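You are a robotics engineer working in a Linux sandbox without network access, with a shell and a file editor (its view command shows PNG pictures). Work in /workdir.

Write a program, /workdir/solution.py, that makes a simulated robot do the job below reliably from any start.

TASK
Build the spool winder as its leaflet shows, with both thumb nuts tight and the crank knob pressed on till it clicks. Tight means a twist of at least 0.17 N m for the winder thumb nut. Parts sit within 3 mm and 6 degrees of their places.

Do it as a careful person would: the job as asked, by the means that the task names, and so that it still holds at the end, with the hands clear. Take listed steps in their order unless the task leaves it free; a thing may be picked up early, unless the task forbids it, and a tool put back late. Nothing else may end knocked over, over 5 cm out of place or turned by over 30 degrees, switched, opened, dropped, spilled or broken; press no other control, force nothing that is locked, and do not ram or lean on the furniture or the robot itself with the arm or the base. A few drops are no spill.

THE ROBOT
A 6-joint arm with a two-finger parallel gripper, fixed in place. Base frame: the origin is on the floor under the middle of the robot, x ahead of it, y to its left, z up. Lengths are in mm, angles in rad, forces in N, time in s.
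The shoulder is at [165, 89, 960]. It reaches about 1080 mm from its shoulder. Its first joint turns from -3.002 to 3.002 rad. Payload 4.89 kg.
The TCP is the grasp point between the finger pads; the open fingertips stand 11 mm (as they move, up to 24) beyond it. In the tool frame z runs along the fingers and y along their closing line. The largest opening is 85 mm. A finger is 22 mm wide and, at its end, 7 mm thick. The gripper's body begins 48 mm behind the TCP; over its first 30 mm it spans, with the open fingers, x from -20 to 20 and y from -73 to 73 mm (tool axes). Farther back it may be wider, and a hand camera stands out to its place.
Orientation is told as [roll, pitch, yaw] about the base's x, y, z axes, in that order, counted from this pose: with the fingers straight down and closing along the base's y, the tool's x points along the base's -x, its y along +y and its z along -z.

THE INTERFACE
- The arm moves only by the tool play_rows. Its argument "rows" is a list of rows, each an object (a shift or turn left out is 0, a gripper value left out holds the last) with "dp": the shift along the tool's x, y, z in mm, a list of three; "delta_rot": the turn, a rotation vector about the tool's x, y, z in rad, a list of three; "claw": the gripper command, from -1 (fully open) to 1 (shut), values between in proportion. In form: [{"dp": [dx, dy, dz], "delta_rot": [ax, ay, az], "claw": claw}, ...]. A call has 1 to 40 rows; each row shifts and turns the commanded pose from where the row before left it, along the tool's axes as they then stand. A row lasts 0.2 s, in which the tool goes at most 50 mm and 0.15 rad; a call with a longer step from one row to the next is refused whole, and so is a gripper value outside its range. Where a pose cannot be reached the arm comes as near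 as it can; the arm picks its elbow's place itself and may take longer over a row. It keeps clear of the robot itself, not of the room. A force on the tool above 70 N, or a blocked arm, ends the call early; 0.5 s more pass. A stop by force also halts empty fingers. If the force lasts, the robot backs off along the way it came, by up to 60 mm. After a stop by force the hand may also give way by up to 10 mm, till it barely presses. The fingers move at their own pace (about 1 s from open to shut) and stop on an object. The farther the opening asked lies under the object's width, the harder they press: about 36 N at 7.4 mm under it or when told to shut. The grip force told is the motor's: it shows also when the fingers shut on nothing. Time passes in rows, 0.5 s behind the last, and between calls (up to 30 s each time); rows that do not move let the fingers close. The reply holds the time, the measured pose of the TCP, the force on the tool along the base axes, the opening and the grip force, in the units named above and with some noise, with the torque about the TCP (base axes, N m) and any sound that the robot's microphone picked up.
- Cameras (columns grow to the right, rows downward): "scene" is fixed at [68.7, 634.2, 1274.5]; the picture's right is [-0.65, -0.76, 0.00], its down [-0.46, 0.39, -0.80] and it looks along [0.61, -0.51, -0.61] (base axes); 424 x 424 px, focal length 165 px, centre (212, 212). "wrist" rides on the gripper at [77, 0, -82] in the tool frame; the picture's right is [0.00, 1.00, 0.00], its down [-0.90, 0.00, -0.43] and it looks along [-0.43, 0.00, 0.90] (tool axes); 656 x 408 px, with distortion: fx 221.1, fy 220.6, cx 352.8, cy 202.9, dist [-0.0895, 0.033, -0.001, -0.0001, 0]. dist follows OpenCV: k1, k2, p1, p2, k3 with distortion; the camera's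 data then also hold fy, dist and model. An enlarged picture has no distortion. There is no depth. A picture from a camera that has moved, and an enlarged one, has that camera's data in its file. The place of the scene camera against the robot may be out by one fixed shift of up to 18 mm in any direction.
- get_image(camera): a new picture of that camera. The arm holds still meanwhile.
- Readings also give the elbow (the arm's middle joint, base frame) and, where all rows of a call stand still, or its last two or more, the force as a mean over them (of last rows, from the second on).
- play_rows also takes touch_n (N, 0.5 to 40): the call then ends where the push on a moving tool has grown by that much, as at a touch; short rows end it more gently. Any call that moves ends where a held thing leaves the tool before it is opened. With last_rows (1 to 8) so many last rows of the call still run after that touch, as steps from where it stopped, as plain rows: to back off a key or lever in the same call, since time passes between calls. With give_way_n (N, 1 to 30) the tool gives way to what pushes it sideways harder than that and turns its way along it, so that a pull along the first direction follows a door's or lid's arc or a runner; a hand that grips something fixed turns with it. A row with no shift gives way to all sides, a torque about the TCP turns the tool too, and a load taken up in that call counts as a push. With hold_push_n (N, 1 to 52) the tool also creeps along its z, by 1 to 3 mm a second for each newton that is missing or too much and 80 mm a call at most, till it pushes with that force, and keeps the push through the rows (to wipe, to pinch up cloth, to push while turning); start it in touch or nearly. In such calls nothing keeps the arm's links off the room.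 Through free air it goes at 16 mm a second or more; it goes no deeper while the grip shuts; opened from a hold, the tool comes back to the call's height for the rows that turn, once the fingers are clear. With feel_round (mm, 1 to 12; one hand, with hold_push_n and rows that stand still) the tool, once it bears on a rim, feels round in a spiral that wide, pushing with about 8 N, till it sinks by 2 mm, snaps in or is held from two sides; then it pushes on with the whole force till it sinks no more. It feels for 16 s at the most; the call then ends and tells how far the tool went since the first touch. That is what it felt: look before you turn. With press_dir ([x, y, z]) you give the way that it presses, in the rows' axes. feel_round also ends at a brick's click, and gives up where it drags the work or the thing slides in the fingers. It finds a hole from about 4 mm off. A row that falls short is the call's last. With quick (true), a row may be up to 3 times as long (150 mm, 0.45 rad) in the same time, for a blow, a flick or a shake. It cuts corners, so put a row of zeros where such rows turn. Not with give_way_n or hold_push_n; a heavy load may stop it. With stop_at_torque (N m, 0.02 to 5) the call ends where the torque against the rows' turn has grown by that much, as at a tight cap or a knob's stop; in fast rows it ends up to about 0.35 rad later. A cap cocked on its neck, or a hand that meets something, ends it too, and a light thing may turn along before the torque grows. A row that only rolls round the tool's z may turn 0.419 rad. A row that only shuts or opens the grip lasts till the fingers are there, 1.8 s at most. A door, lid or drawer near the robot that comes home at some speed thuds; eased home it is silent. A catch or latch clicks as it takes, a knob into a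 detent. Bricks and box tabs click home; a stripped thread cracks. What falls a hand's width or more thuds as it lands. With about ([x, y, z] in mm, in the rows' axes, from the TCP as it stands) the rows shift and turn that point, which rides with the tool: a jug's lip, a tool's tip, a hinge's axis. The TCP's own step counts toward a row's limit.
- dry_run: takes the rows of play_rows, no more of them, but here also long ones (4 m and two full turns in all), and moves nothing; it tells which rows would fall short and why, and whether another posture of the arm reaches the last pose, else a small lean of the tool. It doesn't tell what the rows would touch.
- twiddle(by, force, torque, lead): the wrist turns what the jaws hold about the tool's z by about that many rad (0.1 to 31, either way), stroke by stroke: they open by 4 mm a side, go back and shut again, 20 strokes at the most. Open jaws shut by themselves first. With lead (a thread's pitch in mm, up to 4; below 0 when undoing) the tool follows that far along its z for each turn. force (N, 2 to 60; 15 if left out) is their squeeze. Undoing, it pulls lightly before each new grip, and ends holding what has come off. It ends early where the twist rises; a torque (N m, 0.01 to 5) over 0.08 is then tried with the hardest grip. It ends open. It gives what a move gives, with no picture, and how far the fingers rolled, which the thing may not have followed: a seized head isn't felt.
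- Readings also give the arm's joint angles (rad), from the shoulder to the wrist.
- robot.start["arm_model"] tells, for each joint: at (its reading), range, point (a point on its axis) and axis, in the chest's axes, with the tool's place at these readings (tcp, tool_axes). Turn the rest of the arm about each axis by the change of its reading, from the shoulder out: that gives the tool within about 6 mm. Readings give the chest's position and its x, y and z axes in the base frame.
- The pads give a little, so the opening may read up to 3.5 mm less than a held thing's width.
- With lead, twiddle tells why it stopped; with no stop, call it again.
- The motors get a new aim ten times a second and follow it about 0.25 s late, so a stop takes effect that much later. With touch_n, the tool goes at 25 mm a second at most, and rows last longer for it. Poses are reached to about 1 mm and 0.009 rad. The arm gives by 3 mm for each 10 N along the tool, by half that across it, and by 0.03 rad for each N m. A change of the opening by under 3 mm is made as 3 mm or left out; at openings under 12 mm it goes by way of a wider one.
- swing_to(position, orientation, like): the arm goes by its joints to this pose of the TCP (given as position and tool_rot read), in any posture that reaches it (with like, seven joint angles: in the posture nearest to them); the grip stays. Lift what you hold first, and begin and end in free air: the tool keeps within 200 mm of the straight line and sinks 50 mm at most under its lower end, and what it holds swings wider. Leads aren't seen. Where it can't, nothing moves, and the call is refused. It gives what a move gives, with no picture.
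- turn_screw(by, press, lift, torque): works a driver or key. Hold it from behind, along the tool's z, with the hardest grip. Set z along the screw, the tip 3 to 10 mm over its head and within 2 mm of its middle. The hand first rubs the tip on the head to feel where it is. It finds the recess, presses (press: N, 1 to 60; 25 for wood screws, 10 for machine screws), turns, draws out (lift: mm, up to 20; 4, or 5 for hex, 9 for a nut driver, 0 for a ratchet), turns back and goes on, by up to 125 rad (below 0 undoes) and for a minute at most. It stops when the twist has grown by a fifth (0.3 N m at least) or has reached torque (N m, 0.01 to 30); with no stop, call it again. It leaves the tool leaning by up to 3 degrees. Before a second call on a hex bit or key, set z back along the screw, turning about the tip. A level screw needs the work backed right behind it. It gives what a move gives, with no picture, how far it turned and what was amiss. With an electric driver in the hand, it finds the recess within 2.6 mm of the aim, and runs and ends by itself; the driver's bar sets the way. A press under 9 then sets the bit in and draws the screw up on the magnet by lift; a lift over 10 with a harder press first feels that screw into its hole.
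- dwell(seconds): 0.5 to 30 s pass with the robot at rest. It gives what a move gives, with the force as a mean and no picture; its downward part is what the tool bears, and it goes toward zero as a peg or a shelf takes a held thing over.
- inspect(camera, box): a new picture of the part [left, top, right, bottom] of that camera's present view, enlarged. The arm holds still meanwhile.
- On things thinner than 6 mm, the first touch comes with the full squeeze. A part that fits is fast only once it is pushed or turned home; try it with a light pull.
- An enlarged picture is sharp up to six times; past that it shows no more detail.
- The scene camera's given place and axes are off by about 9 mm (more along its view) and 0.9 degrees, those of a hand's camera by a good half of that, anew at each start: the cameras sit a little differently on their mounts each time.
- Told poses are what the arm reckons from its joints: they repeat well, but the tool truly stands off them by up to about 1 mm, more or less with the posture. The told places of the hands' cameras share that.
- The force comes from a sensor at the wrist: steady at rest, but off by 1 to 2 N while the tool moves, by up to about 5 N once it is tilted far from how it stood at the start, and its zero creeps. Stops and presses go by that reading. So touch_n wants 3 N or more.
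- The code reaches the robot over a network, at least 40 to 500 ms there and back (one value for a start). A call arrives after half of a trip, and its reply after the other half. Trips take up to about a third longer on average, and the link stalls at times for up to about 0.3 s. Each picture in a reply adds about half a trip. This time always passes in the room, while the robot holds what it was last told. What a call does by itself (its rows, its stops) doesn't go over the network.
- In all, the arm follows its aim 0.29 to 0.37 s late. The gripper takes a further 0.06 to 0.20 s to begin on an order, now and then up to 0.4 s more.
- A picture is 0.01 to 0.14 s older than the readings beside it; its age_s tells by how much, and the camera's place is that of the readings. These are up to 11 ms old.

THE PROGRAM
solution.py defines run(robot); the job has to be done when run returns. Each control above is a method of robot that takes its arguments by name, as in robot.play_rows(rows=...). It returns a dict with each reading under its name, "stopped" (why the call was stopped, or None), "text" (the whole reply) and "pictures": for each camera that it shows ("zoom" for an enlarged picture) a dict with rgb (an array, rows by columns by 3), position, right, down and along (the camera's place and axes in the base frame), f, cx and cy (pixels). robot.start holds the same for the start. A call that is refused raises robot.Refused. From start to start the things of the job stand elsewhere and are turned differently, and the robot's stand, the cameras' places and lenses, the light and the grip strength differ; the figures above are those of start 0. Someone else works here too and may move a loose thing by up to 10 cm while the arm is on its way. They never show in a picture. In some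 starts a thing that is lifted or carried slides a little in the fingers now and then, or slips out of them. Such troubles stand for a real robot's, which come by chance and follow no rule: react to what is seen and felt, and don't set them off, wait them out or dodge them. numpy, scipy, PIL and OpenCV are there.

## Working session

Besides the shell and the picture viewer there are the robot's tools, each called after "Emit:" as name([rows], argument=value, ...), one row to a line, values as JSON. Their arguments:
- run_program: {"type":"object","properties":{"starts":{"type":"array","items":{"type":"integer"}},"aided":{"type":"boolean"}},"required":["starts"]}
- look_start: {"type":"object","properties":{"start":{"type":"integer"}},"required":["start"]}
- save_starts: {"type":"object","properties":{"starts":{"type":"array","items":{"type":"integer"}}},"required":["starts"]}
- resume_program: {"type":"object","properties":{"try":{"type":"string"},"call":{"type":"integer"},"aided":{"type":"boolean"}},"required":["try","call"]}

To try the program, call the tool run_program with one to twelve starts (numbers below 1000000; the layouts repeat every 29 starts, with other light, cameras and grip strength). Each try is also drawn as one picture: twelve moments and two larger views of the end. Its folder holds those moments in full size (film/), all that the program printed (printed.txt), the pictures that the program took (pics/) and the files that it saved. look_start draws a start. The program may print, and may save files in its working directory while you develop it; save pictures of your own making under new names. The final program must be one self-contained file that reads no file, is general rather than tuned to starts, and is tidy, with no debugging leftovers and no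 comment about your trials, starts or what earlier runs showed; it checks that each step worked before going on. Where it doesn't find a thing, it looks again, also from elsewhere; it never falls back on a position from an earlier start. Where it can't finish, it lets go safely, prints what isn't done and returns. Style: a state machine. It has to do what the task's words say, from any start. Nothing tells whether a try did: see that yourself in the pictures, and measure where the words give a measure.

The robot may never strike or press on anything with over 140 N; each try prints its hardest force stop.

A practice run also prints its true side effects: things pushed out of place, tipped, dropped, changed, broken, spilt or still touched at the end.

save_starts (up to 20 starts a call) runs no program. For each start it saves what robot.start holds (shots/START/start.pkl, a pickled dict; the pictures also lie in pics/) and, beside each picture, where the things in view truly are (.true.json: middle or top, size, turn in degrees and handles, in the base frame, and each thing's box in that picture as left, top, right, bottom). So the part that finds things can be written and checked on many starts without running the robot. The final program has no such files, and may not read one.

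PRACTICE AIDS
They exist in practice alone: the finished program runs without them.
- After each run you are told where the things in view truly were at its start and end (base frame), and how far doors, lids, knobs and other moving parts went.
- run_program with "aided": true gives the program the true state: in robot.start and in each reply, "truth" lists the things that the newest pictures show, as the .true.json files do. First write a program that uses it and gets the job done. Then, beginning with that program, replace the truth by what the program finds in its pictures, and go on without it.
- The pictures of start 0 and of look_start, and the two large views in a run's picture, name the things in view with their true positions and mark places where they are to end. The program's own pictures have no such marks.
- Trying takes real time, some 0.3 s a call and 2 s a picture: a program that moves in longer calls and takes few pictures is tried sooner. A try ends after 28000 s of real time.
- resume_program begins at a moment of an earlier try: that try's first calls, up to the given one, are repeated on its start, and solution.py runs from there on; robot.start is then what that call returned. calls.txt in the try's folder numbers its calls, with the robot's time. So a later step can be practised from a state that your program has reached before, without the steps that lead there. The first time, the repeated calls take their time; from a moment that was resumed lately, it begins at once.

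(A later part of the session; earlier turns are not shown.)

```bash
cd /workdir; cat dev/p6_find.py dev/p7_gauge.py dev/p8_grasp.py
```

```text
# ----------------------------------------------------------------------------- finding the parts

STOCK = {AXLE: 4, SPACER: 2, CRANK_GEAR: 1, DOUBLE_GEAR: 1, IDLER_GEAR: 1, SPINDLE_GEAR: 1, PILLAR: 2, BRIDGE: 1,
         NUT: 2, CRANK: 1, HUB: 1, POST: 1, KNOB: 1, ROLLER: 1}
SEARCHED_X, SEARCHED_Y = (-510.0, 500.0), (-228.0, 310.0)


def lookalikes(kind):
    return (PILLAR, KNOB) if kind in (PILLAR, KNOB) else (kind,)


def rest_on(kind, R, place):
    """The part turned by R, its centre over the place and its lowest point at the place's height."""
    pose = Pose(place - R @ kind.centre, R)
    return pose.shifted(UP * (place[2] - pose.apply(kind.points)[:, 2].min()))


def attitudes(kind, tilts, count):
    """Rotations with the part's axis at these tilts, each in that many directions."""
    spins = np.arange(24) * np.pi / 12 if kind.spin > np.pi else [0.0]
    for tilt in tilts:
        if kind.reversible and tilt > np.pi / 2:
            continue
        ways = 1 if np.sin(tilt) < 0.01 else count
        for way in range(ways // 2 if kind.reversible and tilt == np.pi / 2 else ways):
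            for spin in spins:
                yield turn(heading(2 * np.pi * way / ways) * tilt) @ turn(UP * spin)


class Survey:
    """Finds the loose parts roughly in a set of pictures that cover the table."""

    def __init__(self, world, pictures):
        self.world, self.pictures, self.kit = world, pictures, world.kit

    def views_of(self, point):
        """The pictures that show this point, the best first."""
        def border(picture):
            pixel = picture.project(point)
            return np.minimum(pixel, picture.size - pixel).min() / picture.scale_at(point)

        ranked = sorted(self.pictures, key=lambda p: -min(border(p), 50.0) - 40.0 * unit(p.camera.p - point)[2])
        return ranked[:1] + [picture for picture in ranked[1:3] if border(picture) > 12.0]

    def regions(self, picture, colour):
        """The masks' regions of this colour that no known thing explains."""
        scale = picture.f / (picture.camera.p[2] - self.kit.p[2])
        known = [part.pose.apply(corners) for part in self.world.parts for corners in part.kind.bulk.corners]
        if colour == "black":
            value = picture.smooth.max(2)
            ground = cv2.morphologyEx(value, cv2.MORPH_CLOSE, np.ones((int(45 * scale),) * 2, np.uint8))
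            mask = (value < 0.55 * ground) & (value - picture.smooth.min(2) < 0.45 * value)
            known.append(self.kit.apply(RACK.vertices))
        else:
            mask = likeness(picture.smooth, colour) > 0.5
        mask = (mask & ~picture.covered(known, 1.0)).astype(np.uint8)
        for operation, size in ((cv2.MORPH_CLOSE, 3.0), (cv2.MORPH_OPEN, 7.0)):
            disc = cv2.getStructuringElement(cv2.MORPH_ELLIPSE, (int(size * scale) | 1,) * 2)
            mask = cv2.morphologyEx(mask, operation, disc)
        return blobs(mask, 60 * scale ** 2)

    def searched(self, points):
        local = self.kit.inverse().apply(points)
        return ((local[..., 0] > SEARCHED_X[0]) & (local[..., 0] < SEARCHED_X[1])
                & (local[..., 1] > SEARCHED_Y[0]) & (local[..., 1] < SEARCHED_Y[1]))

    def resting_poses(self, kind, point, reach):
        """The ways that the part may stand, lie or lean on the board's edge about here."""
        grounds = self.world.ground([point + reach * heading(a) for a in np.arange(8) * np.pi / 4])
        turns = [*attitudes(kind, (0.0,), 1)]
        if kind.radius < 25.0:
            turns += attitudes(kind, (np.pi / 2,), 12)
        if kind.spin < np.pi and np.ptp(grounds) > 1.0:
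            turns += attitudes(kind, (min(0.6, 7.0 / kind.radius),), 4)
        return [rest_on(kind, self.kit.R @ R, vec(*point[:2], level)) for R in turns for level in np.unique(grounds)]

    def fit_near(self, kind, point):
        """The best resting pose of the part with its centre about here."""
        pictures, reach = self.views_of(point), 7.0 + 0.3 * kind.radius
        blockers = self.world.blockers(point)[1:]
        maps = edge_maps(pictures, kind.shape.colour, point, kind.radius + reach)
        ranked = search(kind.shape, self.resting_poses(kind, point, kind.radius), grid(span(reach, 0.6), span(reach, 0.6), [0]), maps)
        ranked.sort(key=lambda item: not self.world.carries(kind, item[1]))
        fits = [refine(kind.shape, pose, pictures, (2, 2, 0.3, 0.03, 0.03, 0.15), pivot=kind.centre, blockers=blockers)
                for _, pose in ranked[:4]]
        return max(fits, key=lambda fit: fit.quality)

    def by_colour(self, kinds):
        """Fits of these kinds of one colour to the regions of that colour."""
        regions, found, seen = [], [], []
        for picture in self.pictures:
            for pixels in self.regions(picture, kinds[0].shape.colour):
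                regions.append((picture.contains(pixels).all(), picture.on_level(pixels, self.kit.p[2] - 8.0)))
        for _, flat in sorted(regions, key=lambda region: (not region[0], -len(region[1]))):
            middle, extent = flat.mean(0), np.ptp(flat, axis=0).max()
            if self.searched(middle) and all(norm(middle - other) > 0.4 * size for other, size in seen):
                seen.append((middle, extent))
                found += [(kind, self.fit_near(kind, middle)) for kind in kinds
                          if 0.6 * kind.radius < extent < 2.6 * kind.radius + 8.0]
        return found

    def by_outline(self, kind):
        """Fits of a white part, which only its edges tell from the table.

        What fits as well when shifted aside is a long edge and no part.
        """
        size = 40.0 + kind.radius
        cells = self.kit.apply(grid(np.arange(*SEARCHED_X, size) + size / 2, np.arange(*SEARCHED_Y, size) + size / 2, [BOARD]))
        shifts = grid(span(size / 2 + 1, 0.7), span(size / 2 + 1, 0.7), [0]) @ self.kit.R.T
        views, hints = [self.views_of(cell)[0] for cell in cells], []
        for picture in self.pictures:
            maps = [EdgeMaps(picture, "white", self.kit.p)]
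            for cell in (cell for cell, view in zip(cells, views) if view is picture):
                free = shifts[self.vacant(cell + shifts)]
                if len(free):
                    hints.append(search(kind.shape, self.resting_poses(kind, cell, 0.7 * size), free, maps)[0])
        hints.sort(key=lambda hint: -hint[0])
        fits = [self.fit_near(kind, pose.apply(kind.centre)) for _, pose in hints[:8 * STOCK[kind]]]
        for fit in fits:
            aside = [fit.pose.shifted(1.8 * kind.radius * self.kit.R @ heading(k * np.pi / 2)) for k in range(4)]
            fit.quality -= 0.7 * max(judge(kind.shape, pose, self.views_of(fit.pose.p)).quality for pose in aside)
        return [(kind, fit) for fit in fits]

    def vacant(self, points):
        """Which of the points lie neither on a known part nor on the plate's lettering."""
        x, y, _ = self.kit.inverse().apply(points).T
        free = self.searched(points) & ~((x > 10.0) & (x < 130.0) & (y > -52.0) & (y < -22.0))
        for part in self.world.parts:
            local = part.pose.apply(part.kind.points) @ self.kit.R - self.kit.p @ self.kit.R
            free &= ~((x > local[:, 0].min() - 2) & (x < local[:, 0].max() + 2) & (y > local[:, 1].min() - 2) & (y < local[:, 1].max() + 2))
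        return free

    def adopt(self, found, least, doubted):
        """Takes the best fits as parts, as many of each look as the kit holds."""
        for kind, fit in sorted(found, key=lambda item: -item[1].quality):
            part, alike = Part(kind, fit.pose), lookalikes(kind)
            if (fit.quality > least and sum(other.kind in alike for other in self.world.parts) < sum(map(STOCK.get, alike))
                    and not any(other.overlaps(part) for other in self.world.parts)
                    and not any(other.kind in alike and norm(other.centre - part.centre) < 8.0 for other in doubted)):
                self.world.parts.append(part)

    def cloths(self):
        """The height of the cloths, as heaps over the large orange and teal patches."""
        cover = np.zeros(Terrain.SIZE, np.uint8)
        known = [part.pose.apply(corners) for part in self.world.parts for corners in part.kind.bulk.corners]
        for picture in self.pictures:
            hue = np.maximum(likeness(picture.smooth, "rust"), likeness(picture.smooth, "teal")) > 0.5
            rows, columns = np.nonzero(hue & ~picture.covered(known, 4.0))
            local = self.kit.inverse().apply(picture.on_level(np.column_stack([columns, rows]), self.kit.p[2] - 10.0))
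            local = local[(np.abs(local[:, 0] - np.mean(BOARD_X)) > np.ptp(BOARD_X) / 2 + 10.0) | (local[:, 1] > BOARD_Y[1] + 10.0)]
            cells = np.clip(np.rint(local[:, :2] - Terrain.CORNER).astype(int), 0, np.array(Terrain.SIZE[::-1]) - 1)
            cover[cells[:, 1], cells[:, 0]] = 1
        cover = cv2.morphologyEx(cover, cv2.MORPH_CLOSE, np.ones((5, 5), np.uint8))
        cover = cv2.morphologyEx(cover, cv2.MORPH_OPEN, np.ones((11, 11), np.uint8))
        return TABLE + np.minimum(2.0 * cv2.distanceTransform(cover, cv2.DIST_L2, 3), 75.0)

    def run(self, doubted=()):
        for kinds in ([CRANK_GEAR, CRANK], [DOUBLE_GEAR], [IDLER_GEAR], [SPINDLE_GEAR], [NUT], [ROLLER], [PILLAR, KNOB]):
            self.adopt(self.by_colour(kinds), 0.15, doubted)
        for kind in (HUB, SPACER):
            self.adopt(self.by_outline(kind), 0.2, doubted)
        self.world.cloths = self.cloths()


# ----------------------------------------------------------------------------- measuring the parts

def best_of(fits):
    return max(fits, key=lambda fit: fit.quality)


def polish(kind, pose, pictures, blockers, spreads=(3.0, 3.0, 3.0, 0.15, 0.15, 0.15)):
    """Fits a part's whole pose, with the turn of its square where it has one."""
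    reaches = (3.5,) * int(kind.radius > 25.0) + (2.0, 1.2, 0.7, 0.5)
    fit = refine(kind.shape, pose, pictures, spreads, pivot=kind.centre, reaches=reaches, blockers=blockers)
    if 0.0 < kind.spin < np.pi:
        fit = best_of(judge(kind.shape, fit.pose.spun(a), pictures, blockers) for a in np.arange(0.0, kind.spin, 0.08))
        fit = refine(kind.shape, fit.pose, pictures, spreads, pivot=kind.centre, reaches=reaches[-3:], blockers=blockers)
    return fit


def flipped(kind, pose):
    return pose @ Pose(UP * kind.height, turn([0.0, np.pi, 0.0]))


def tidied(kind, pose, kit):
    """The same pose, stood upright if it nearly is; a round part gets a level y axis."""
    if kind.reversible and pose.axis[2] < 0:
        pose = flipped(kind, pose)
    centre = pose.apply(kind.centre)
    if pose.tilt < min(0.045, 1.0 / kind.radius):
        R = turn(swing_between(pose.axis, UP)) @ pose.R if kind.spin else kit.R
    elif kind.spin:
        R = pose.R
    else:
        level = unit(np.cross(UP, pose.axis) + 1e-9 * kit.R[:, 1])
        R = np.column_stack([np.cross(level, pose.axis), level, pose.axis])
    return Pose(centre - R @ kind.centre, R)


class Gauge:
    """Measures loose, held and placed parts in close pictures."""

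    def __init__(self, pilot):
        self.pilot, self.world, self.eye, self.arm = pilot, pilot.world, pilot.eye, pilot.arm

    def candidates(self, kind, part, pictures, thorough):
        """Fits of a part of this kind about where the part was last seen, the best first."""
        point, blockers = part.centre, self.world.blockers(part.centre, part)
        turns = [part.pose.R, flipped(kind, part.pose).R][:1 if kind.reversible else 2]
        if thorough and kind.spin > np.pi:
            turns += attitudes(kind, (0.0, 0.3, np.pi / 2, 2.7), 6)
        elif thorough:
            turns += attitudes(kind, np.arange(13) * np.pi / 12, 20)
        maps = edge_maps(pictures, kind.shape.colour, point, kind.radius + 10.0)
        ranked = search(kind.shape, [Pose(point - R @ kind.centre, R) for R in turns],
                        grid(span(8, 0.7), span(8, 0.7), span(9 if thorough else 4)), maps)
        starts = []
        for _, pose in ranked:
            if len(starts) < 6 and all(norm(rotvec_of(pose.R @ other.R.T)) > 0.4 if kind.spin > np.pi
                                       else angle_between(pose.axis, other.axis) > 0.4 for other in starts):
                starts.append(pose)
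        return sorted((polish(kind, pose, pictures, blockers) for pose in starts), key=lambda fit: -fit.quality)

    def identify(self, part, pictures, kinds, thorough):
        """The best kind and fit for the part, and its lead over any reading that differs from it."""
        found = sorted(((kind, fit) for kind in kinds for fit in self.candidates(kind, part, pictures, thorough)),
                       key=lambda item: -item[1].quality)
        kind, fit = found[0]
        period = np.pi if kind.reversible else 2 * np.pi
        rivals = [other.quality for other_kind, other in found if other_kind is not kind
                  or abs(wrap(angle_between(other.pose.axis, fit.pose.axis), period)) > 0.25]
        return kind, fit, fit.quality - max(rivals, default=0.0)

    def locate(self, part, kinds):
        """Measures a loose part, which is of one of these kinds. Returns whether it is there."""
        terrain, pictures = self.world.terrain(), []
        for count in (2, 1, 1):
            pictures += self.pilot.study(part.centre, min(part.kind.radius + 10.0, 170.0), count, terrain, pictures)
            for thorough in (False, True):
                kind, fit, lead = self.identify(part, pictures, kinds, thorough)
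                LOG("locate", kind.name, len(pictures), thorough, "q %.2f lead %.2f tilt %.0f" % (fit.quality, lead, np.degrees(fit.pose.tilt)))
                if fit.quality > (0.42 if thorough else 0.5) and lead > 0.08:
                    break
            else:
                if fit.quality < 0.15:
                    return False
                if len(pictures) < 4:
                    continue
                if fit.quality < 0.27:
                    return False
            part.kind, part.pose = kind, tidied(kind, fit.pose, self.world.kit)
            return True

    def last_look(self, part):
        """Whether the part still lies where it was measured; takes up a small difference."""
        kind = part.kind
        picture = self.eye.close_up(part.centre, kind.radius + 4.0)
        fit = refine(kind.shape, part.pose, [picture], (0.7, 0.7, 0.2, 0, 0, 0), blockers=self.world.blockers(part.centre, part))
        LOG("last look q %.2f share %.2f" % (fit.quality, fit.share), (fit.pose.p - part.pose.p).round(2))
        if fit.share < 0.25:
            return True
        if fit.quality < 0.22 or norm(fit.pose.p - part.pose.p) > 2.0:
            return False
        part.pose = fit.pose
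        return True

    def in_hand(self, kind, held, grip):
        """The held part's pose in the tool frame as a picture shows it, or None.

        The part may have slid out along the fingers, sunk, or swung between the pads.
        """
        tool = self.arm.pose
        pose, pivot = tool @ held, held.inverse().apply(grip)
        picture = self.eye.close_up(pose.apply(kind.centre), min(kind.radius + 8.0, 80.0))
        spreads = (1.0, 0.4, 1.0, 0.01, 0.06, 0.06 if kind.spin else 0.0)

        def fits(shifts, swings):
            for shift in shifts:
                for swing in swings:
                    guess = pose.turned(tool.R[:, 1] * swing, tool.apply(grip)).shifted(shift)
                    fit = refine(kind.shape, guess, [picture], spreads, axes=tool.R, pivot=pivot)
                    fit.quality -= 0.004 * norm(shift) + 0.1 * abs(swing)
                    yield fit

        ways = [-UP, tool.axis] if tool.axis[2] > -0.95 else [-UP]
        slides = [np.zeros(3)] + [way * length for way in ways for length in (2.5, 5.0, 7.5, 10.0, 13.0)]
        fit = best_of(fits(slides, [0.0]))
        if fit.quality < 0.35:
            fit = best_of([fit, *fits(slides, (-0.45, -0.3, -0.15, 0.15, 0.3, 0.45))])
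        new = tool.inverse() @ fit.pose
        LOG("in hand q %.2f share %.2f" % (fit.quality, fit.share), (new.apply(pivot) - grip).round(2), np.degrees(rotvec_of(new.R @ held.R.T)).round(1))
        return new if fit.quality > 0.22 else None

    def sight(self, shape, pose, point, without=None):
        """The pose of a peg or hole whose top, the given point of its shape, has a known height."""
        top, terrain, pictures = pose.apply(point), self.world.terrain(), []
        blockers = self.world.blockers(top, without)
        for count in (2, 1):
            pictures += self.pilot.study(top - UP * 6.0, 26.0, count, terrain, pictures, slant=0.45)
            maps = edge_maps(pictures, shape.colour, top, 30.0)
            _, start = search(shape, [pose], grid(span(5, 0.5), span(5, 0.5), [0]), maps, blockers)[0]
            fit = best_of(refine(shape, guess, pictures, (2, 2, 0.3, 0.015, 0.015, 0.1), pivot=point, blockers=blockers)
                          for guess in (pose, start))
            LOG("sight q %.2f" % fit.quality, (fit.pose.apply(point) - top).round(2))
            if fit.quality > 0.35:
                return fit.pose
        raise Setback("the peg or hole for the part is not seen where it should be")

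    def on_seat(self, part, seat):
        """The fit of a part that was put on this seat, wherever along its peg it stands."""
        kind, terrain, pictures = part.kind, self.world.terrain(), []
        point, blockers = seat.apply(kind.centre), self.world.blockers(seat.p, part)
        for count in (2, 1):
            pictures += self.pilot.study(point + UP * 4.0, kind.radius + 10.0, count, terrain, pictures, slant=0.7)
            maps = edge_maps(pictures, kind.shape.colour, point, kind.radius + 20.0)
            _, start = search(kind.shape, [seat], grid(span(3, 0.6), span(3, 0.6), np.arange(-3, 20, 0.6)), maps, blockers)[0]
            fit = best_of(polish(kind, pose, pictures, blockers, (2, 2, 3, 0.05, 0.05, 0.1)) for pose in (seat, start))
            LOG("on seat q %.2f" % fit.quality, (self.world.kit.R.T @ (fit.pose.p - seat.p)).round(2), "tilt %.1f" % np.degrees(fit.pose.tilt))
            if fit.quality > 0.35:
                break
        return fit


# ----------------------------------------------------------------------------- planning a grasp

SPINS = np.arange(24) * np.pi / 12


@dataclass
class Hold:
    """A way for the pads to take a part: its pose and the grip's middle, in the tool frame."""
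    cost: float
    slant: float
    held: Pose
    grip: np.ndarray


@lru_cache(maxsize=None)
def holds(kind):
    """The holds that close across the part's axis, the firmest and straightest first."""
    tip, (low, high) = fingertip(kind.width), kind.zone
    line = np.outer(np.linspace(low, high, 80), UP)
    found = []
    for slant in np.radians(span(150, 10)):
        R = turn([0.0, slant, 0.0]) @ TOOL_DOWN
        heights = np.arange(max(low - 3.0, high - 32.0), high + 3.0, 2.0 if slant else 1.0) + 0.7
        for height, aside in grid(heights, span(12, 2) if slant else span(4, 4)):
            held = Pose(UP * tip - R @ vec(aside, 0.0, height), R)
            x, _, z = held.apply(line).T
            inside = np.minimum(11.0 - np.abs(x), np.minimum(tip - z, z - tip + 36.0))
            length = (inside > 1.0).mean() * (high - low)
            if length > 4.5 and inside.max() > 3.5 and held.apply(kind.peg)[2] > -32.0:
                cost = (0.2 * abs(slant) + 3.0 / min(length, 20.0) + 3.0 / min(inside.max(), 9.0) + 0.002 * length
                        + (0.15 if slant else 0.02 * abs(aside)))
                found.append(Hold(cost, slant, held, held.apply(line[inside > 1.0].mean(0))))
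    return sorted(found, key=lambda hold: hold.cost)


@dataclass
class Stance:
    """Where the tool stands, how wide its fingers open there, and how far short of the seat it lets go."""
    cost: float
    tool: Pose
    opening: float
    drop: float


@dataclass
class Plan:
    cost: float
    pick: Stance
    place: Stance
    held: Pose
    grip: np.ndarray


class Planner:
    """Finds a hold with which the hand has room both to take a part and to put it in its place."""

    ROOM = ((0.0, 12.0, 4), (0.15, 9.0, 2), (0.45, 6.0, 1), (0.9, 4.0, 0))    # cost, spare opening, margin

    def __init__(self, world, part):
        self.kin, self.part, self.kind = world.kin, part, part.kind
        self.terrain = world.terrain(without=part)

    def posture_cost(self, tool):
        """The cost of the arm's posture, or None where the pose is out of reach or too flat."""
        lean, sideways = np.pi - tool.tilt, abs(tool.R[2, 1])
        if lean > 1.15 or sideways > 0.5 or not all(self.kin.allows(tool.shifted(UP * rise)) for rise in (0.0, 70.0)):
            return None
        spare, roll, _ = self.kin.solve(tool)
        return 0.02 * roll ** 2 + 0.5 * lean ** 2 + 2.0 * sideways ** 2 + 0.3 * ramp(spare, 30.0, 0.0)

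    def clears_part(self, tool, held):
        """Whether the fingers pass the part itself when they come straight down to this hold."""
        points = held.inverse().apply(np.vstack(hand_points(round(self.kind.width + 3))))
        points = points[np.linalg.norm(points - self.kind.centre, axis=1) < self.kind.radius + 25.0]
        up = (tool @ held).R[2]
        return not any(self.kind.bulk.reaches(points + rise * up, 1.2) for rise in (0.0, 8.0, 20.0))

    def stance(self, tool, cost, drops):
        for drop in drops:
            raised = tool.shifted(UP * drop)

            def fits(spare, margin):
                return all(self.terrain.hand_gap(raised, self.kind.width + extra, margin) > 1.5 for extra in (0.0, spare))

            if fits(*self.ROOM[-1][1:]) and self.kin.allows(raised) and self.terrain.arm_gap(raised) > 5.0:
                room, spare = next((room, spare) for room, spare, margin in self.ROOM if fits(spare, margin))
                return Stance(cost + room + 0.06 * drop, tool, self.kind.width + spare, drop)
        return None

    def stances(self, poses, hold, postures, drops=(0.0,)):
        """The stances with room for this hold at each spin of the poses, the best first."""
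        back = hold.held.inverse()
        if hold.slant not in postures:
            spun = [(k, pose.spun(spin)) for pose in poses for k, spin in enumerate(SPINS)]
            postures[hold.slant] = [(k, pose, self.posture_cost(pose @ back)) for k, pose in spun]
        found = [(k, self.stance(pose @ back, cost, drops)) for k, pose, cost in postures[hold.slant] if cost is not None]
        return sorted((item for item in found if item[1]), key=lambda item: item[1].cost)

    def plan(self, seats, period, drops=(0.0,), straight=False):
        """The best plan that takes the part to one of the seats, or to one spun by a multiple of period."""
        ends = [self.part.pose]
        if self.kind.reversible and self.part.pose.tilt > 1.0:
            ends.append(flipped(self.kind, self.part.pose))
        stride, best, at_pick, at_place = max(1, round(period / SPINS[1])), None, {}, {}
        for hold in holds(self.kind):
            limit = best.cost if best else np.inf
            if hold.cost >= limit:
                break
            if straight and (hold.slant or abs(hold.grip[0]) > 0.1):
                continue
            if hold.slant in at_place and all(cost is None for _, _, cost in at_place[hold.slant]):
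                continue
            places = None
            for k, pick in self.stances(ends, hold, at_pick):
                held = hold.held.spun(-SPINS[k])
                if hold.cost + pick.cost >= limit or not self.clears_part(pick.tool, held):
                    continue
                places = self.stances(seats, hold, at_place, drops) if places is None else places
                place = next((place for j, place in places if (j - k) % stride == 0), None)
                if place and hold.cost + pick.cost + place.cost < limit:
                    limit = hold.cost + pick.cost + place.cost
                    best = Plan(limit, pick, place, held, hold.grip)
                if not places:
                    break
        return best

    def park(self, spots):
        """A plan that stands the part up on one of the spots or, failing that, lays it down there."""
        for tilt, ways in ((0.0, 1), (np.pi / 2, 3)):
            for spot in spots if tilt == 0.0 or self.kind.radius < 25.0 else ():
                turns = [turn(UP * (self.kin.azimuth(spot) + way)) @ turn([0.0, -tilt, 0.0]) for way in (0.0, 0.7, -0.7)[:ways]]
                plan = self.plan([rest_on(self.kind, R, spot) for R in turns], 0.0)
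                if plan:
                    return plan
        return None
```

```bash
cd /workdir; cat dev/ov.py dev/v.py dev/lg.sh dev/resume.py dev/sub.py; ls runs | tail -30
```

```text
import sys; sys.path.insert(0,'/workdir/dev')
from mont import *
import time,glob
for _f in sorted(glob.glob('/workdir/dev/p[0-9a-z]_*.py')): exec(compile(open(_f).read(),_f,'exec'))
def pics_of(D,tag=None):
    m=Pose(*D['m'])
    return [Picture(s['pic'],m,D['gains'],s['op']) for s in D['shots'] if tag is None or s['tag']==tag]
def overlay(shape,pose,pic,k=2,blockers=(),crop=True,gain=1.2):
    im=cv2.resize((pic.rgb*gain).clip(0,255).astype(np.uint8),None,fx=k,fy=k,interpolation=cv2.INTER_CUBIC)
    if pose is not None:
      e=Edges(shape,pose,pic,blockers)
      for q,kind in zip(e.pixels,e.kinds):
        cv2.circle(im,tuple(int(v) for v in np.rint(((q+0.5)*k-0.5)*8)),12,[(0,255,0),(0,255,255),(255,255,0)][int(kind)],-1,cv2.LINE_AA,3)
    return sq(im) if crop else im
def ortho(pics,kit,z,x=(-520,520),y=(-260,320),k=1.6):
    xs=np.arange(x[0],x[1],1/k); ys=np.arange(y[1],y[0],-1/k)
    P=kit.apply(np.stack([*np.meshgrid(xs,ys),np.full((len(ys),len(xs)),z)],-1))
    out=np.zeros(P.shape,np.float32); best=np.full(P.shape[:2],-1e9)
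    for p in pics:
        q=p.project(P); w=np.minimum(q,p.size-q).min(-1)/p.size[1]; m=(w>best)&(w>0)
        im=cv2.remap(p.rgb,q[...,0].astype(np.float32),q[...,1].astype(np.float32),cv2.INTER_CUBIC)
        out[m]=im[m]; best[m]=w[m]
    return out.clip(0,255).astype(np.uint8)
def recal(D):
    kit=Pose(*D['kit'])
    sg=[(p,plate_holes_in(p,kit)) for p in pics_of(D,'calib')+pics_of(D,'tile') if p.contains(p.project(kit.apply(PLATE_HOLES)),10).sum()>=4]
    m,kit,r=adjust([s for s in sg if s[1] is not None],kit); D['m']=(m.p,m.R); D['kit']=(kit.p,kit.R); return D
def LOG(*a): print(*a)
def tagged(D,*tags):
    m=Pose(*D['m'])
    return [(s['tag'],Picture(s['pic'],m,D['gains'],s['op'])) for s in D['shots'] if any(s['tag']==t or (t.endswith(':') and s['tag'].startswith(t)) or (t.startswith(':') and s['tag'].endswith(t)) for t in tags)]
KINDS={k.name:k for k in STOCK}
def world_at(D,tag,nth=0,kin=None):
    st=[s for s in D['states'] if s[0]==tag][nth]
    w=World(kin,Pose(*D['kit'])); w.cloths=np.full(Terrain.SIZE,TABLE,np.float32); w.parts=[Part(KINDS[n],Pose(p,R),pl) for n,p,R,pl in st[2]]; return w
def view(run,*tags,cols=4,w=330,h=300,out='/tmp/v.png',crop=True):
    D=load(run); T=tagged(D,*tags)
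    mont([(sq if crop else (lambda x:x))((p.rgb*1.15).clip(0,255).astype(np.uint8)) for t,p in T],cols,out,w,h,labels=[t for t,p in T]); print(len(T))
def last_state_pose(D,tag,kind):
    return [Pose(p,R) for n,p,R,pl in [s for s in D['states'] if s[0]==tag][0][2] if n==kind.name]
exec(open('/workdir/dev/ov.py').read())
view(sys.argv[1],*sys.argv[2:])
#!/bin/bash
# usage: lg.sh RUN FROMSTEP [TOSTEP]
sed -n "/^== $2:SIGHT/,/^== ${3:-99}:SIGHT/p" /workdir/runs/$1*/log.txt | sed -e 's/the force on the tool changed by as much as was asked.*tool got/touch/' -e 's/ T \[[^]]*\]//' | cut -c1-${W:-330}
# usage: resume.py RUN STEP [STOP_AT]  -> builds solution.py that starts at that step's SIGHT
import sys,pickle,base64,os
D=pickle.load(open('/workdir/runs/%s/shots.pkl'%sys.argv[1],'rb'))
S=[s for s in D['snaps'] if s['step']==int(sys.argv[2])][0]
open('/tmp/snap.py','w').write('\nSNAP=%r\n'%base64.b64encode(pickle.dumps(S))+('STOP_AT=%s\n'%sys.argv[3] if len(sys.argv)>3 else ''))
os.system('/workdir/dev/mk.sh /tmp/snap.py'); print('call',S['call'])
def sub(path, old, new, count=1):
    path='/workdir/dev/'+path if not path.startswith('/') else path
    s=open(path).read(); assert old in s, (path, old); open(path,'w').write(s.replace(old,new,count))
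def between(path, a, b, new):
    path='/workdir/dev/'+path
    s=open(path).read(); i=s.index(a); j=s.index(b,i) if b else len(s); open(path,'w').write(s[:i]+new+s[j:])
005_start0
006_start0
007_start0
008_start9
009_start3
009_start4
009_start5
010_start0
011_start0
012_start0
012_start1
012_start14
012_start18
012_start5
012_start7
013_start11
013_start13
013_start15
013_start2
013_start3
013_start4
013_start6
013_start9
014_start0
015_start0
016_start0
017_start0
018_start0
019_start0
020_start0
```

```bash
cd /workdir; cat runs/018*/log.txt | cut -c1-170 | head -230
```

```text
cal 7 [ -4.02  -1.15 -10.05] [585.05 173.63 765.76] 0.101
== -1:SURVEY  call 23 clock 36.6 real 19
survey 20
cal [-4.02 -2.04 -9.14] [585.07 173.65 764.66] 0.147
== 0:SIGHT axle call 55 clock 108.2 real 67
sight q 0.75 [-0.18  0.04  0.04]
locate axle 2 False q 0.58 lead 0.58 tilt 0
plan axle cost 0.53 slant 0 open 20.0 20.0 drop 0.0 
last look q 0.57 share 0.78 [-0.41 -0.15 -0.01]
   grip F [-0.8  0.1  0.1] T [0.03, -0.09, 0.02] op 7.9 t 135.2 
in hand q 0.63 share 0.67 [-0.26  0.39 -0.21] [-0.6 -0.4 -0. ]
aim [ 0.32  0.13 16.18]
   lower gap 0.2 F [-1.3 -0.2  4.7] T [-0.01, 0.02, 0.01] op 7.9 t 147.3 
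   lower gap 0.2 F [-0.2 -0.2  1.2] T [0.0, -0.03, 0.0] op 7.9 t 149.9 stopped in row 9: the force on the tool changed by as much as was asked; the commanded pose now lie
on seat q 0.74 [ 0.58  0.16 -0.31] tilt 0.1
== 1:SIGHT axle call 85 clock 160.3 real 95
sight q 0.75 [-0.01 -0.15 -0.11]
locate axle 2 False q 0.56 lead 0.56 tilt 0
plan axle cost 0.53 slant 0 open 20.0 20.0 drop 0.0 
last look q 0.56 share 0.78 [-0.09 -0.06  0.  ]
   grip F [-0.1  0.2 -0.5] T [-0.04, -0.01, 0.02] op 7.9 t 189.3 
in hand q 0.63 share 0.65 [-0.06  0.35 -0.05] [-0.6 -0.1  0. ]
aim [-0.04 -0.28 15.74]
   lower gap -0.2 F [-0.6  0.7  1. ] T [0.01, -0.15, 0.0] op 7.9 t 202.2 
   lower gap -0.2 F [-1.1  0.5  1.1] T [0.0, -0.15, 0.01] op 7.9 t 205.0 stopped in row 9: the force on the tool changed by as much as was asked; the commanded pose now l
on seat q 0.72 [-0.09 -0.16  0.09] tilt 0.2
== 2:SIGHT axle call 116 clock 214.8 real 125
sight q 0.73 [-0.13  0.03 -0.02]
locate axle 2 False q 0.64 lead 0.64 tilt 0
plan axle cost 0.53 slant 0 open 20.0 20.0 drop 0.0 
last look q 0.60 share 0.78 [-0.44 -0.06 -0.02]
   grip F [-0.8  0.2  0.2] T [0.01, -0.15, 0.01] op 7.9 t 243.5 
in hand q 0.62 share 0.66 [-0.45  0.33 -0.29] [-0.7 -0.4  0. ]
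aim [ 0.26  0.17 15.7 ]
   lower gap 0.4 F [-1.1  0.4  2.2] T [-0.05, -0.14, 0.01] op 7.9 t 255.1 
   lower gap 0.4 F [-0.8  0.   0.8] T [0.0, -0.18, 0.02] op 7.9 t 257.9 stopped in row 10: the force on the tool changed by as much as was asked; the commanded pose now l
on seat q 0.72 [0.2  0.1  0.09] tilt 0.1
== 3:SIGHT axle call 148 clock 267.7 real 151
sight q 0.73 [-0.04 -0.01 -0.15]
locate axle 2 False q 0.59 lead 0.59 tilt 0
plan axle cost 0.53 slant 0 open 20.0 20.0 drop 0.0 
last look q 0.67 share 0.79 [-0.09 -0.4   0.02]
   grip F [-0.3  0.2  0.6] T [-0.05, -0.03, 0.02] op 7.9 t 296.2 
in hand q 0.61 share 0.66 [-0.16  0.75 -0.3 ] [-0.5 -0.2  0. ]
aim [-0.03 -0.57 16.03]
   lower gap 0.0 F [-0.9  0.   0. ] T [0.0, -0.16, 0.01] op 7.9 t 311.6 stopped in row 12: the force on the tool changed by as much as was asked; the commanded pose now l
   lower gap -0.1 F [-1.   0.1  0.5] T [0.01, -0.19, 0.0] op 7.9 t 314.3 stopped in row 9: the force on the tool changed by as much as was asked; the commanded pose now l
on seat q 0.73 [ 0.51 -0.24 -0.34] tilt 0.1
== 4:SIGHT spacer call 180 clock 324.5 real 183
sight q 0.64 [ 0.09 -0.13 -0.12]
locate spacer 2 False q 0.66 lead 0.66 tilt 1
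plan spacer cost 0.70 slant 0 open 30.0 30.0 drop 0.0 
last look q 0.61 share 1.00 [ 0.11  0.19 -0.04]
   grip F [-0.   0.1  0. ] T [-0.01, -0.01, 0.0] op 18.0 t 351.5 
in hand q 0.58 share 0.82 [-0.92  0.27  1.84] [ 0.  -0.6  0. ]
aim [ 0.64  0.14 45.94]
   lower gap -1.7 F [ 1.8 -2.4  0.9] T [0.05, -0.04, 0.01] op 18.0 t 366.6 
on seat q 0.76 [-0.24  0.1   0.25] tilt 0.8
== 5:SIGHT spacer call 209 clock 376.8 real 213
sight q 0.64 [ 0.21  0.18 -0.15]
locate spacer 2 False q 0.64 lead 0.64 tilt 1
plan spacer cost 0.70 slant 0 open 30.0 30.0 drop 0.0 
last look q 0.62 share 1.00 [-0.13  0.16 -0.05]
   grip F [-0.6  0.2  0.1] T [-0.05, -0.08, 0.02] op 18.0 t 406.0 
in hand q 0.57 share 0.69 [-0.94  0.19  1.86] [-0.1 -0.9 -0. ]
aim [ 0.11 -0.38 45.93]
   lower gap -1.2 F [ 2.  -1.8  2.6] T [-0.09, -0.06, 0.0] op 18.0 t 422.4 
on seat q 0.75 [-0.9  -0.13  0.47] tilt 0.6
== 6:SIGHT crank gear call 238 clock 433.2 real 245
sight q 0.70 [-0.13  0.15  0.01]
locate crank gear 2 False q 0.51 lead 0.36 tilt 0
plan crank gear cost 0.53 slant 0 open 32.0 32.0 drop 0.0 
last look q 0.54 share 1.00 [-0.01  0.    0.02]
   grip F [-0.6  0.2  0.2] T [-0.05, -0.08, 0.01] op 19.4 t 464.6 
in hand q 0.46 share 0.75 [ 0.29  0.91 -0.21] [-0.3  0.2 -0.2]
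aim [ 0.38  0.62 45.89]
   lower gap 0.6 F [-0.7  0.1  0.8] T [0.0, 0.07, 0.03] op 19.4 t 480.3 stopped in row 32: the force on the tool changed by as much as was asked; the commanded pose now l
on seat q 0.52 [0.38 0.3  0.53] tilt 0.2
== 7:SIGHT double gear call 270 clock 490.3 real 283
sight q 0.67 [ 0.24 -0.25 -0.15]
locate double gear 2 False q 0.47 lead 0.15 tilt 0
locate double gear 2 True q 0.47 lead 0.23 tilt 0
plan double gear cost 0.81 slant 0 open 32.0 32.0 drop 0.0 
last look q 0.55 share 0.91 [-0.41 -0.11  0.03]
   grip F [-0.7  0.4  0.4] T [-0.08, -0.14, 0.02] op 20.2 t 520.3 
in hand q 0.39 share 0.79 [0.28 0.75 0.56] [ 0.1 -0.7  0. ]
aim [-4.500e-01  3.000e-02  4.658e+01]
   lower gap 8.4 F [-0.4 -0.5  0.7] T [0.03, -0.15, 0.02] op 20.2 t 536.6 stopped in row 29: the force on the tool changed by as much as was asked; the commanded pose now
   lower gap 8.9 F [ 0.4 -0.4  0.5] T [-0.01, -0.02, 0.01] op 20.2 t 540.3 stopped in row 4: the force on the tool changed by as much as was asked; the commanded pose now
   lower gap -0.3 F [-0.8  0.1  4.2] T [-0.2, -0.11, 0.02] op 20.2 t 545.0 
on seat q 0.42 [-0.83  0.07  0.63] tilt 0.4
== 8:SIGHT idler gear call 306 clock 555.3 real 331
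sight q 0.74 [-0.02 -0.07 -0.06]
locate idler gear 2 False q 0.58 lead 0.13 tilt 0
plan idler gear cost 0.80 slant 0 open 32.0 32.0 drop 0.0 
last look q 0.59 share 0.98 [-0.26  0.01  0.03]
   grip F [-0.4 -0.2 -0.4] T [0.01, -0.07, 0.0] op 20.2 t 580.7 
in hand q 0.59 share 0.53 [0.68 0.31 0.39] [ 0.1 -0.3 -0. ]
aim [-0.46 -0.16 33.9 ]
   lower gap 7.6 F [-0.3 -0.5  0.8] T [0.05, -0.11, 0.0] op 19.4 t 594.5 stopped in row 22: the force on the tool changed by as much as was asked; the commanded pose now 
   lower gap 6.6 F [ 0.5 -0.6  0.9] T [-0.09, -0.15, -0.01] op 19.4 t 598.5 stopped in row 6: the force on the tool changed by as much as was asked; the commanded pose no
   lower gap 0.1 F [0.1 0.1 3. ] T [-0.07, -0.07, -0.01] op 19.4 t 603.0 
on seat q 0.50 [-0.28  0.6   0.44] tilt 0.4
== 9:SIGHT spindle gear call 340 clock 612.8 real 371
sight q 0.69 [-0.37  0.33  0.12]
locate spindle gear 2 False q 0.48 lead 0.30 tilt 0
locate spindle gear 2 True q 0.48 lead 0.26 tilt 0
plan spindle gear cost 0.54 slant 0 open 32.0 32.0 drop 0.0 
last look q 0.59 share 1.00 [-0.16 -0.32  0.07]
   grip F [0.1 0.2 0.6] T [-0.03, 0.1, 0.0] op 20.2 t 647.9 
in hand q 0.54 share 0.65 [0.37 0.63 0.47] [ 0.3 -1.3  0.3]
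aim [-0.12 -0.72 33.44]
   lower gap 0.1 F [ 0.6 -0.7  1.5] T [-0.05, -0.12, 0.01] op 20.2 t 662.7 stopped in row 24: the force on the tool changed by as much as was asked; the commanded pose no
on seat q 0.53 [-0.65 -0.22  0.55] tilt 0.1
== 10:SIGHT pillar call 370 clock 672.7 real 408
sight q 0.74 [-0.03  0.18  0.19]
locate pillar 2 False q 0.41 lead 0.19 tilt 1
locate pillar 2 True q 0.41 lead 0.13 tilt 1
locate pillar 3 False q 0.37 lead 0.16 tilt 0
locate pillar 3 True q 0.37 lead 0.14 tilt 0
locate pillar 4 False q 0.37 lead 0.17 tilt 0
locate pillar 4 True q 0.37 lead 0.14 tilt 0
plan pillar cost 0.53 slant 0 open 30.0 30.0 drop 0.0 
last look q 0.40 share 1.00 [-0.11 -0.25  0.05]
   grip F [-0.8  0.   0.5] T [-0.03, -0.06, 0.0] op 18.0 t 718.2 
in hand q 0.48 share 0.63 [-0.35  0.94 -0.26] [ 0.  -0.8  0. ]
aim [2.000e-02 2.900e-01 6.219e+01]
   lower gap 0.6 F [-0.4  0.   1.1] T [0.07, -0.12, 0.01] op 18.0 t 738.7 stopped in row 3: the force on the tool changed by as much as was asked; the commanded pose now 
on seat q 0.43 [ 0.12 -0.59  0.08] tilt 0.3
== 11:SIGHT pillar call 403 clock 748.5 real 457
sight q 0.59 [-0.38 -0.06 -0.09]
locate pillar 2 False q 0.54 lead 0.27 tilt 0
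plan pillar cost 0.76 slant 10 open 30.0 30.0 drop 0.0 
last look q 0.08 share 1.00 [ 0.15 -0.05  0.01]
Setback while in PICK: the pillar is no longer where it was measured
== 11:RECOVER pillar call 417 clock 773.7 real 469
== 11:SIGHT pillar call 417 clock 773.7 real 469
sight q 0.61 [-0.41 -0.17 -0.06]
locate crank knob 2 False q 0.11 lead 0.01 tilt 179
locate crank knob 2 True q 0.12 lead 0.00 tilt 136
Setback while in LOCATE: no pillar is seen where one was taken to be
== 11:RECOVER pillar call 428 clock 793.9 real 479
== 11:SIGHT pillar call 428 clock 793.9 real 479
sight q 0.68 [-0.03 -0.02  0.01]
locate crank knob 2 False q 0.50 lead 0.18 tilt 88
locate crank knob 2 True q 0.50 lead 0.18 tilt 88
== 11:SURVEY pillar call 438 clock 814.1 real 488
survey 20
== 11:SIGHT pillar call 466 clock 858.0 real 521
sight q 0.62 [-0.27 -0.2  -0.08]
locate pillar 2 False q 0.54 lead 0.27 tilt 1
plan pillar cost 0.87 slant 20 open 30.0 30.0 drop 0.0 
last look q 0.55 share 1.00 [ 0.19 -0.19 -0.05]
   grip F [ 0.4  0.4 -0.2] T [0.01, 0.01, -0.02] op 17.6 t 906.3 
in hand q 0.46 share 0.61 [-0.27  0.61 -1.29] [-0.2  2.2  0. ]
aim [-0.31 -0.34 62.18]
   lower gap 7.8 F [-2.7  2.4 -1.5] T [-0.07, 0.01, -0.04] op 17.6 t 923.8 stopped in row 39: the force on the tool changed by as much as was asked; the commanded pose no
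   lower gap -0.1 F [-4.4  3.   7.1] T [-0.14, -0.03, -0.06] op 17.6 t 926.9 
on seat q 0.56 [ 0.33 -0.12 -0.06] tilt 0.2
== 12:SIGHT bridge call 499 clock 937.3 real 561
sight q 0.70 [0.15 0.18 0.01]
sight q 0.65 [-0.04 -0.03  0.21]
locate bridge 2 False q 0.79 lead 0.23 tilt 0
plan bridge cost 0.68 slant 0 open 50.0 50.0 drop 0.0 
last look q 0.71 share 0.81 [-0.14  0.34 -0.07]
   grip F [0.3 0.2 0.8] T [0.0, 0.1, -0.01] op 38.2 t 977.0 
in hand q 0.54 share 0.66 [ 0.32  0.39 -0.28] [-0.  -0.  -0.1]
aim [-0.32  0.07 27.78]
   lower gap 0.7 F [-1.4  0.1  5.6] T [-0.07, 0.06, 0.0] op 38.2 t 989.3 
on seat q 0.66 [0.34 0.62 0.66] tilt 0.5
== 13:SIGHT thumb nut call 533 clock 1000.5 real 597
sight q 0.76 [ 0.07  0.04 -0.11]
locate thumb nut 2 False q 0.47 lead 0.10 tilt 1
locate thumb nut 2 True q 0.47 lead 0.16 tilt 2
plan thumb nut cost 0.65 slant 0 open 36.0 36.0 drop 0.0 
last look q 0.43 share 1.00 [-0.23 -0.13  0.05]
   grip F [ 0.2 -0.4  0.3] T [0.09, -0.03, 0.01] op 24.1 t 1031.5 
in hand q 0.47 share 0.84 [-0.55  0.6   0.01] [ 0.  -0.9 -0. ]
aim [ 0.25 -0.18 17.87]
   lower gap 5.9 F [ 0.4 -0.4 -1.9] T [0.02, -0.05, 0.0] op 23.8 t 1046.0 stopped in row 13: the force on the tool changed by as much as was asked; the commanded pose now
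   twiddle gap 7.4 F [-0.2 -0.3 -0.2] T [0.06, 0.01, 0.01] op 35.3 t 1110.6 fingers rolled: 18.326 | strokes: 7
   twiddle gap 5.6 F [-0.2  0.   0.7] T [-0.04, -0.03, 0.0] op 35.3 t 1172.3 fingers rolled: 15.708 | strokes: 6
   twiddle gap 5.1 F [0.1 0.  0.8] T [0.01, 0.03, 0.0] op 35.6 t 1216.9 fingers rolled: 6.667 | strokes: 5 | stopped: the twist at the wrist rose to the torque asked for
on seat q 0.53 [ 0.21 -0.23 -0.22] tilt 1.3
== 14:SIGHT thumb nut call 566 clock 1226.2 real 792
sight q 0.67 [-0.09 -0.08 -0.09]
locate thumb nut 2 False q 0.50 lead 0.10 tilt 1
locate thumb nut 2 True q 0.50 lead 0.10 tilt 1
plan thumb nut cost 0.65 slant 0 open 36.0 36.0 drop 0.0 
last look q 0.44 share 1.00 [-0.42  0.16  0.02]
   grip F [-0.2  0.3  1.4] T [-0.04, -0.04, 0.01] op 23.8 t 1257.0 
in hand q 0.50 share 0.83 [-1.02  0.81  1.12] [ 0.2 -1.3  0. ]
aim [-0.21  0.19 18.39]
   lower gap 4.7 F [ 0.8 -0.7 -1.8] T [-0.06, 0.0, -0.03] op 23.8 t 1268.7 stopped in row 15: the force on the tool changed by as much as was asked; the commanded pose no
   twiddle gap 5.0 F [ 0.  -0.1  0.6] T [0.01, -0.02, 0.0] op 35.6 t 1333.4 fingers rolled: 18.5 | strokes: 7
   twiddle gap 3.6 F [0.7 0.2 0.8] T [-0.02, 0.05, 0.0] op 35.6 t 1395.3 fingers rolled: 15.708 | strokes: 6
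   twiddle gap 4.0 F [ 0.4 -0.6  0.9] T [0.11, 0.02, 0.0] op 35.6 t 1440.2 fingers rolled: 6.65 | strokes: 5 | stopped: the twist at the wrist rose to the torque asked fo
on seat q 0.50 [ 0.2  -0.95 -0.43] tilt 1.1
== 15:SIGHT crank call 600 clock 1449.4 real 1005
sight q 0.60 [-0.2   0.48 -0.19]
locate crank 2 False q 0.62 lead 0.44 tilt 1
plan crank cost 0.75 slant 0 open 38.0 38.0 drop 0.0 
last look q 0.62 share 1.00 [-0.25  0.14  0.05]
   grip F [ 0.2 -0.1  1. ] T [0.03, 0.03, -0.02] op 25.9 t 1480.7 
in hand q 0.52 share 0.89 [ 1.08  0.59 -0.16] [ 0.1 -0.3  1.3]
aim [-0.28  0.24 19.83]
   lower gap 1.5 F [0.1 0.3 0.9] T [-0.01, -0.02, 0.0] op 25.9 t 1493.8 stopped in row 15: the force on the tool changed by as much as was asked; the commanded pose now l
   lower gap 1.5 F [-0.2  0.5  1.2] T [-0.05, -0.05, 0.01] op 25.9 t 1495.8 stopped in row 6: the force on the tool changed by as much as was asked; the commanded pose no
on seat q 0.54 [0.22 0.23 1.54] tilt 2.2
== 16:SIGHT spool hub call 630 clock 1506.7 real 1035
sight q 0.63 [-0.46 -0.59 -0.3 ]
locate spool hub 2 False q 0.67 lead 0.46 tilt 0
plan spool hub cost 0.52 slant 0 open 64.0 64.0 drop 0.0 
last look q 0.63 share 1.00 [-0.01 -0.16  0.17]
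   grip F [-0.5 -0.3  2.1] T [0.1, -0.05, 0.0] op 51.5 t 1538.3 
in hand q 0.60 share 0.88 [-0.88  0.98  3.88] [-0.1  0.8 -0. ]
aim [ 0.09  0.84 19.68]
   lower gap 14.7 F [-0.3 -0.1  0.6] T [0.02, -0.03, -0.01] op 51.1 t 1548.7 stopped in row 7: the force on the tool changed by as much as was asked; the commanded pose n
   lower gap 13.6 F [0.3 0.4 0. ] T [-0.06, 0.03, 0.01] op 50.8 t 1553.4 stopped in row 7: the force on the tool changed by as much as was asked; the commanded pose now l
   lower gap 1.3 F [-0.1  0.4  1.1] T [-0.06, 0.02, 0.01] op 50.8 t 1559.8 stopped in row 14: the force on the tool changed by as much as was asked; the commanded pose no
on seat q 0.67 [1.25 1.24 1.19] tilt 0.3
== 17:SIGHT guide post call 668 clock 1569.6 real 1080
sight q 0.67 [-0.45 -0.49  0.04]
locate guide post 2 False q 0.52 lead 0.02 tilt 180
locate guide post 2 True q 0.52 lead 0.02 tilt 180
locate guide post 3 False q 0.49 lead 0.01 tilt 180
locate guide post 3 True q 0.49 lead 0.00 tilt 180
locate guide post 4 False q 0.44 lead 0.00 tilt 180
locate guide post 4 True q 0.44 lead 0.00 tilt 0
plan guide post cost 0.52 slant 0 open 28.0 28.0 drop 0.0 
```

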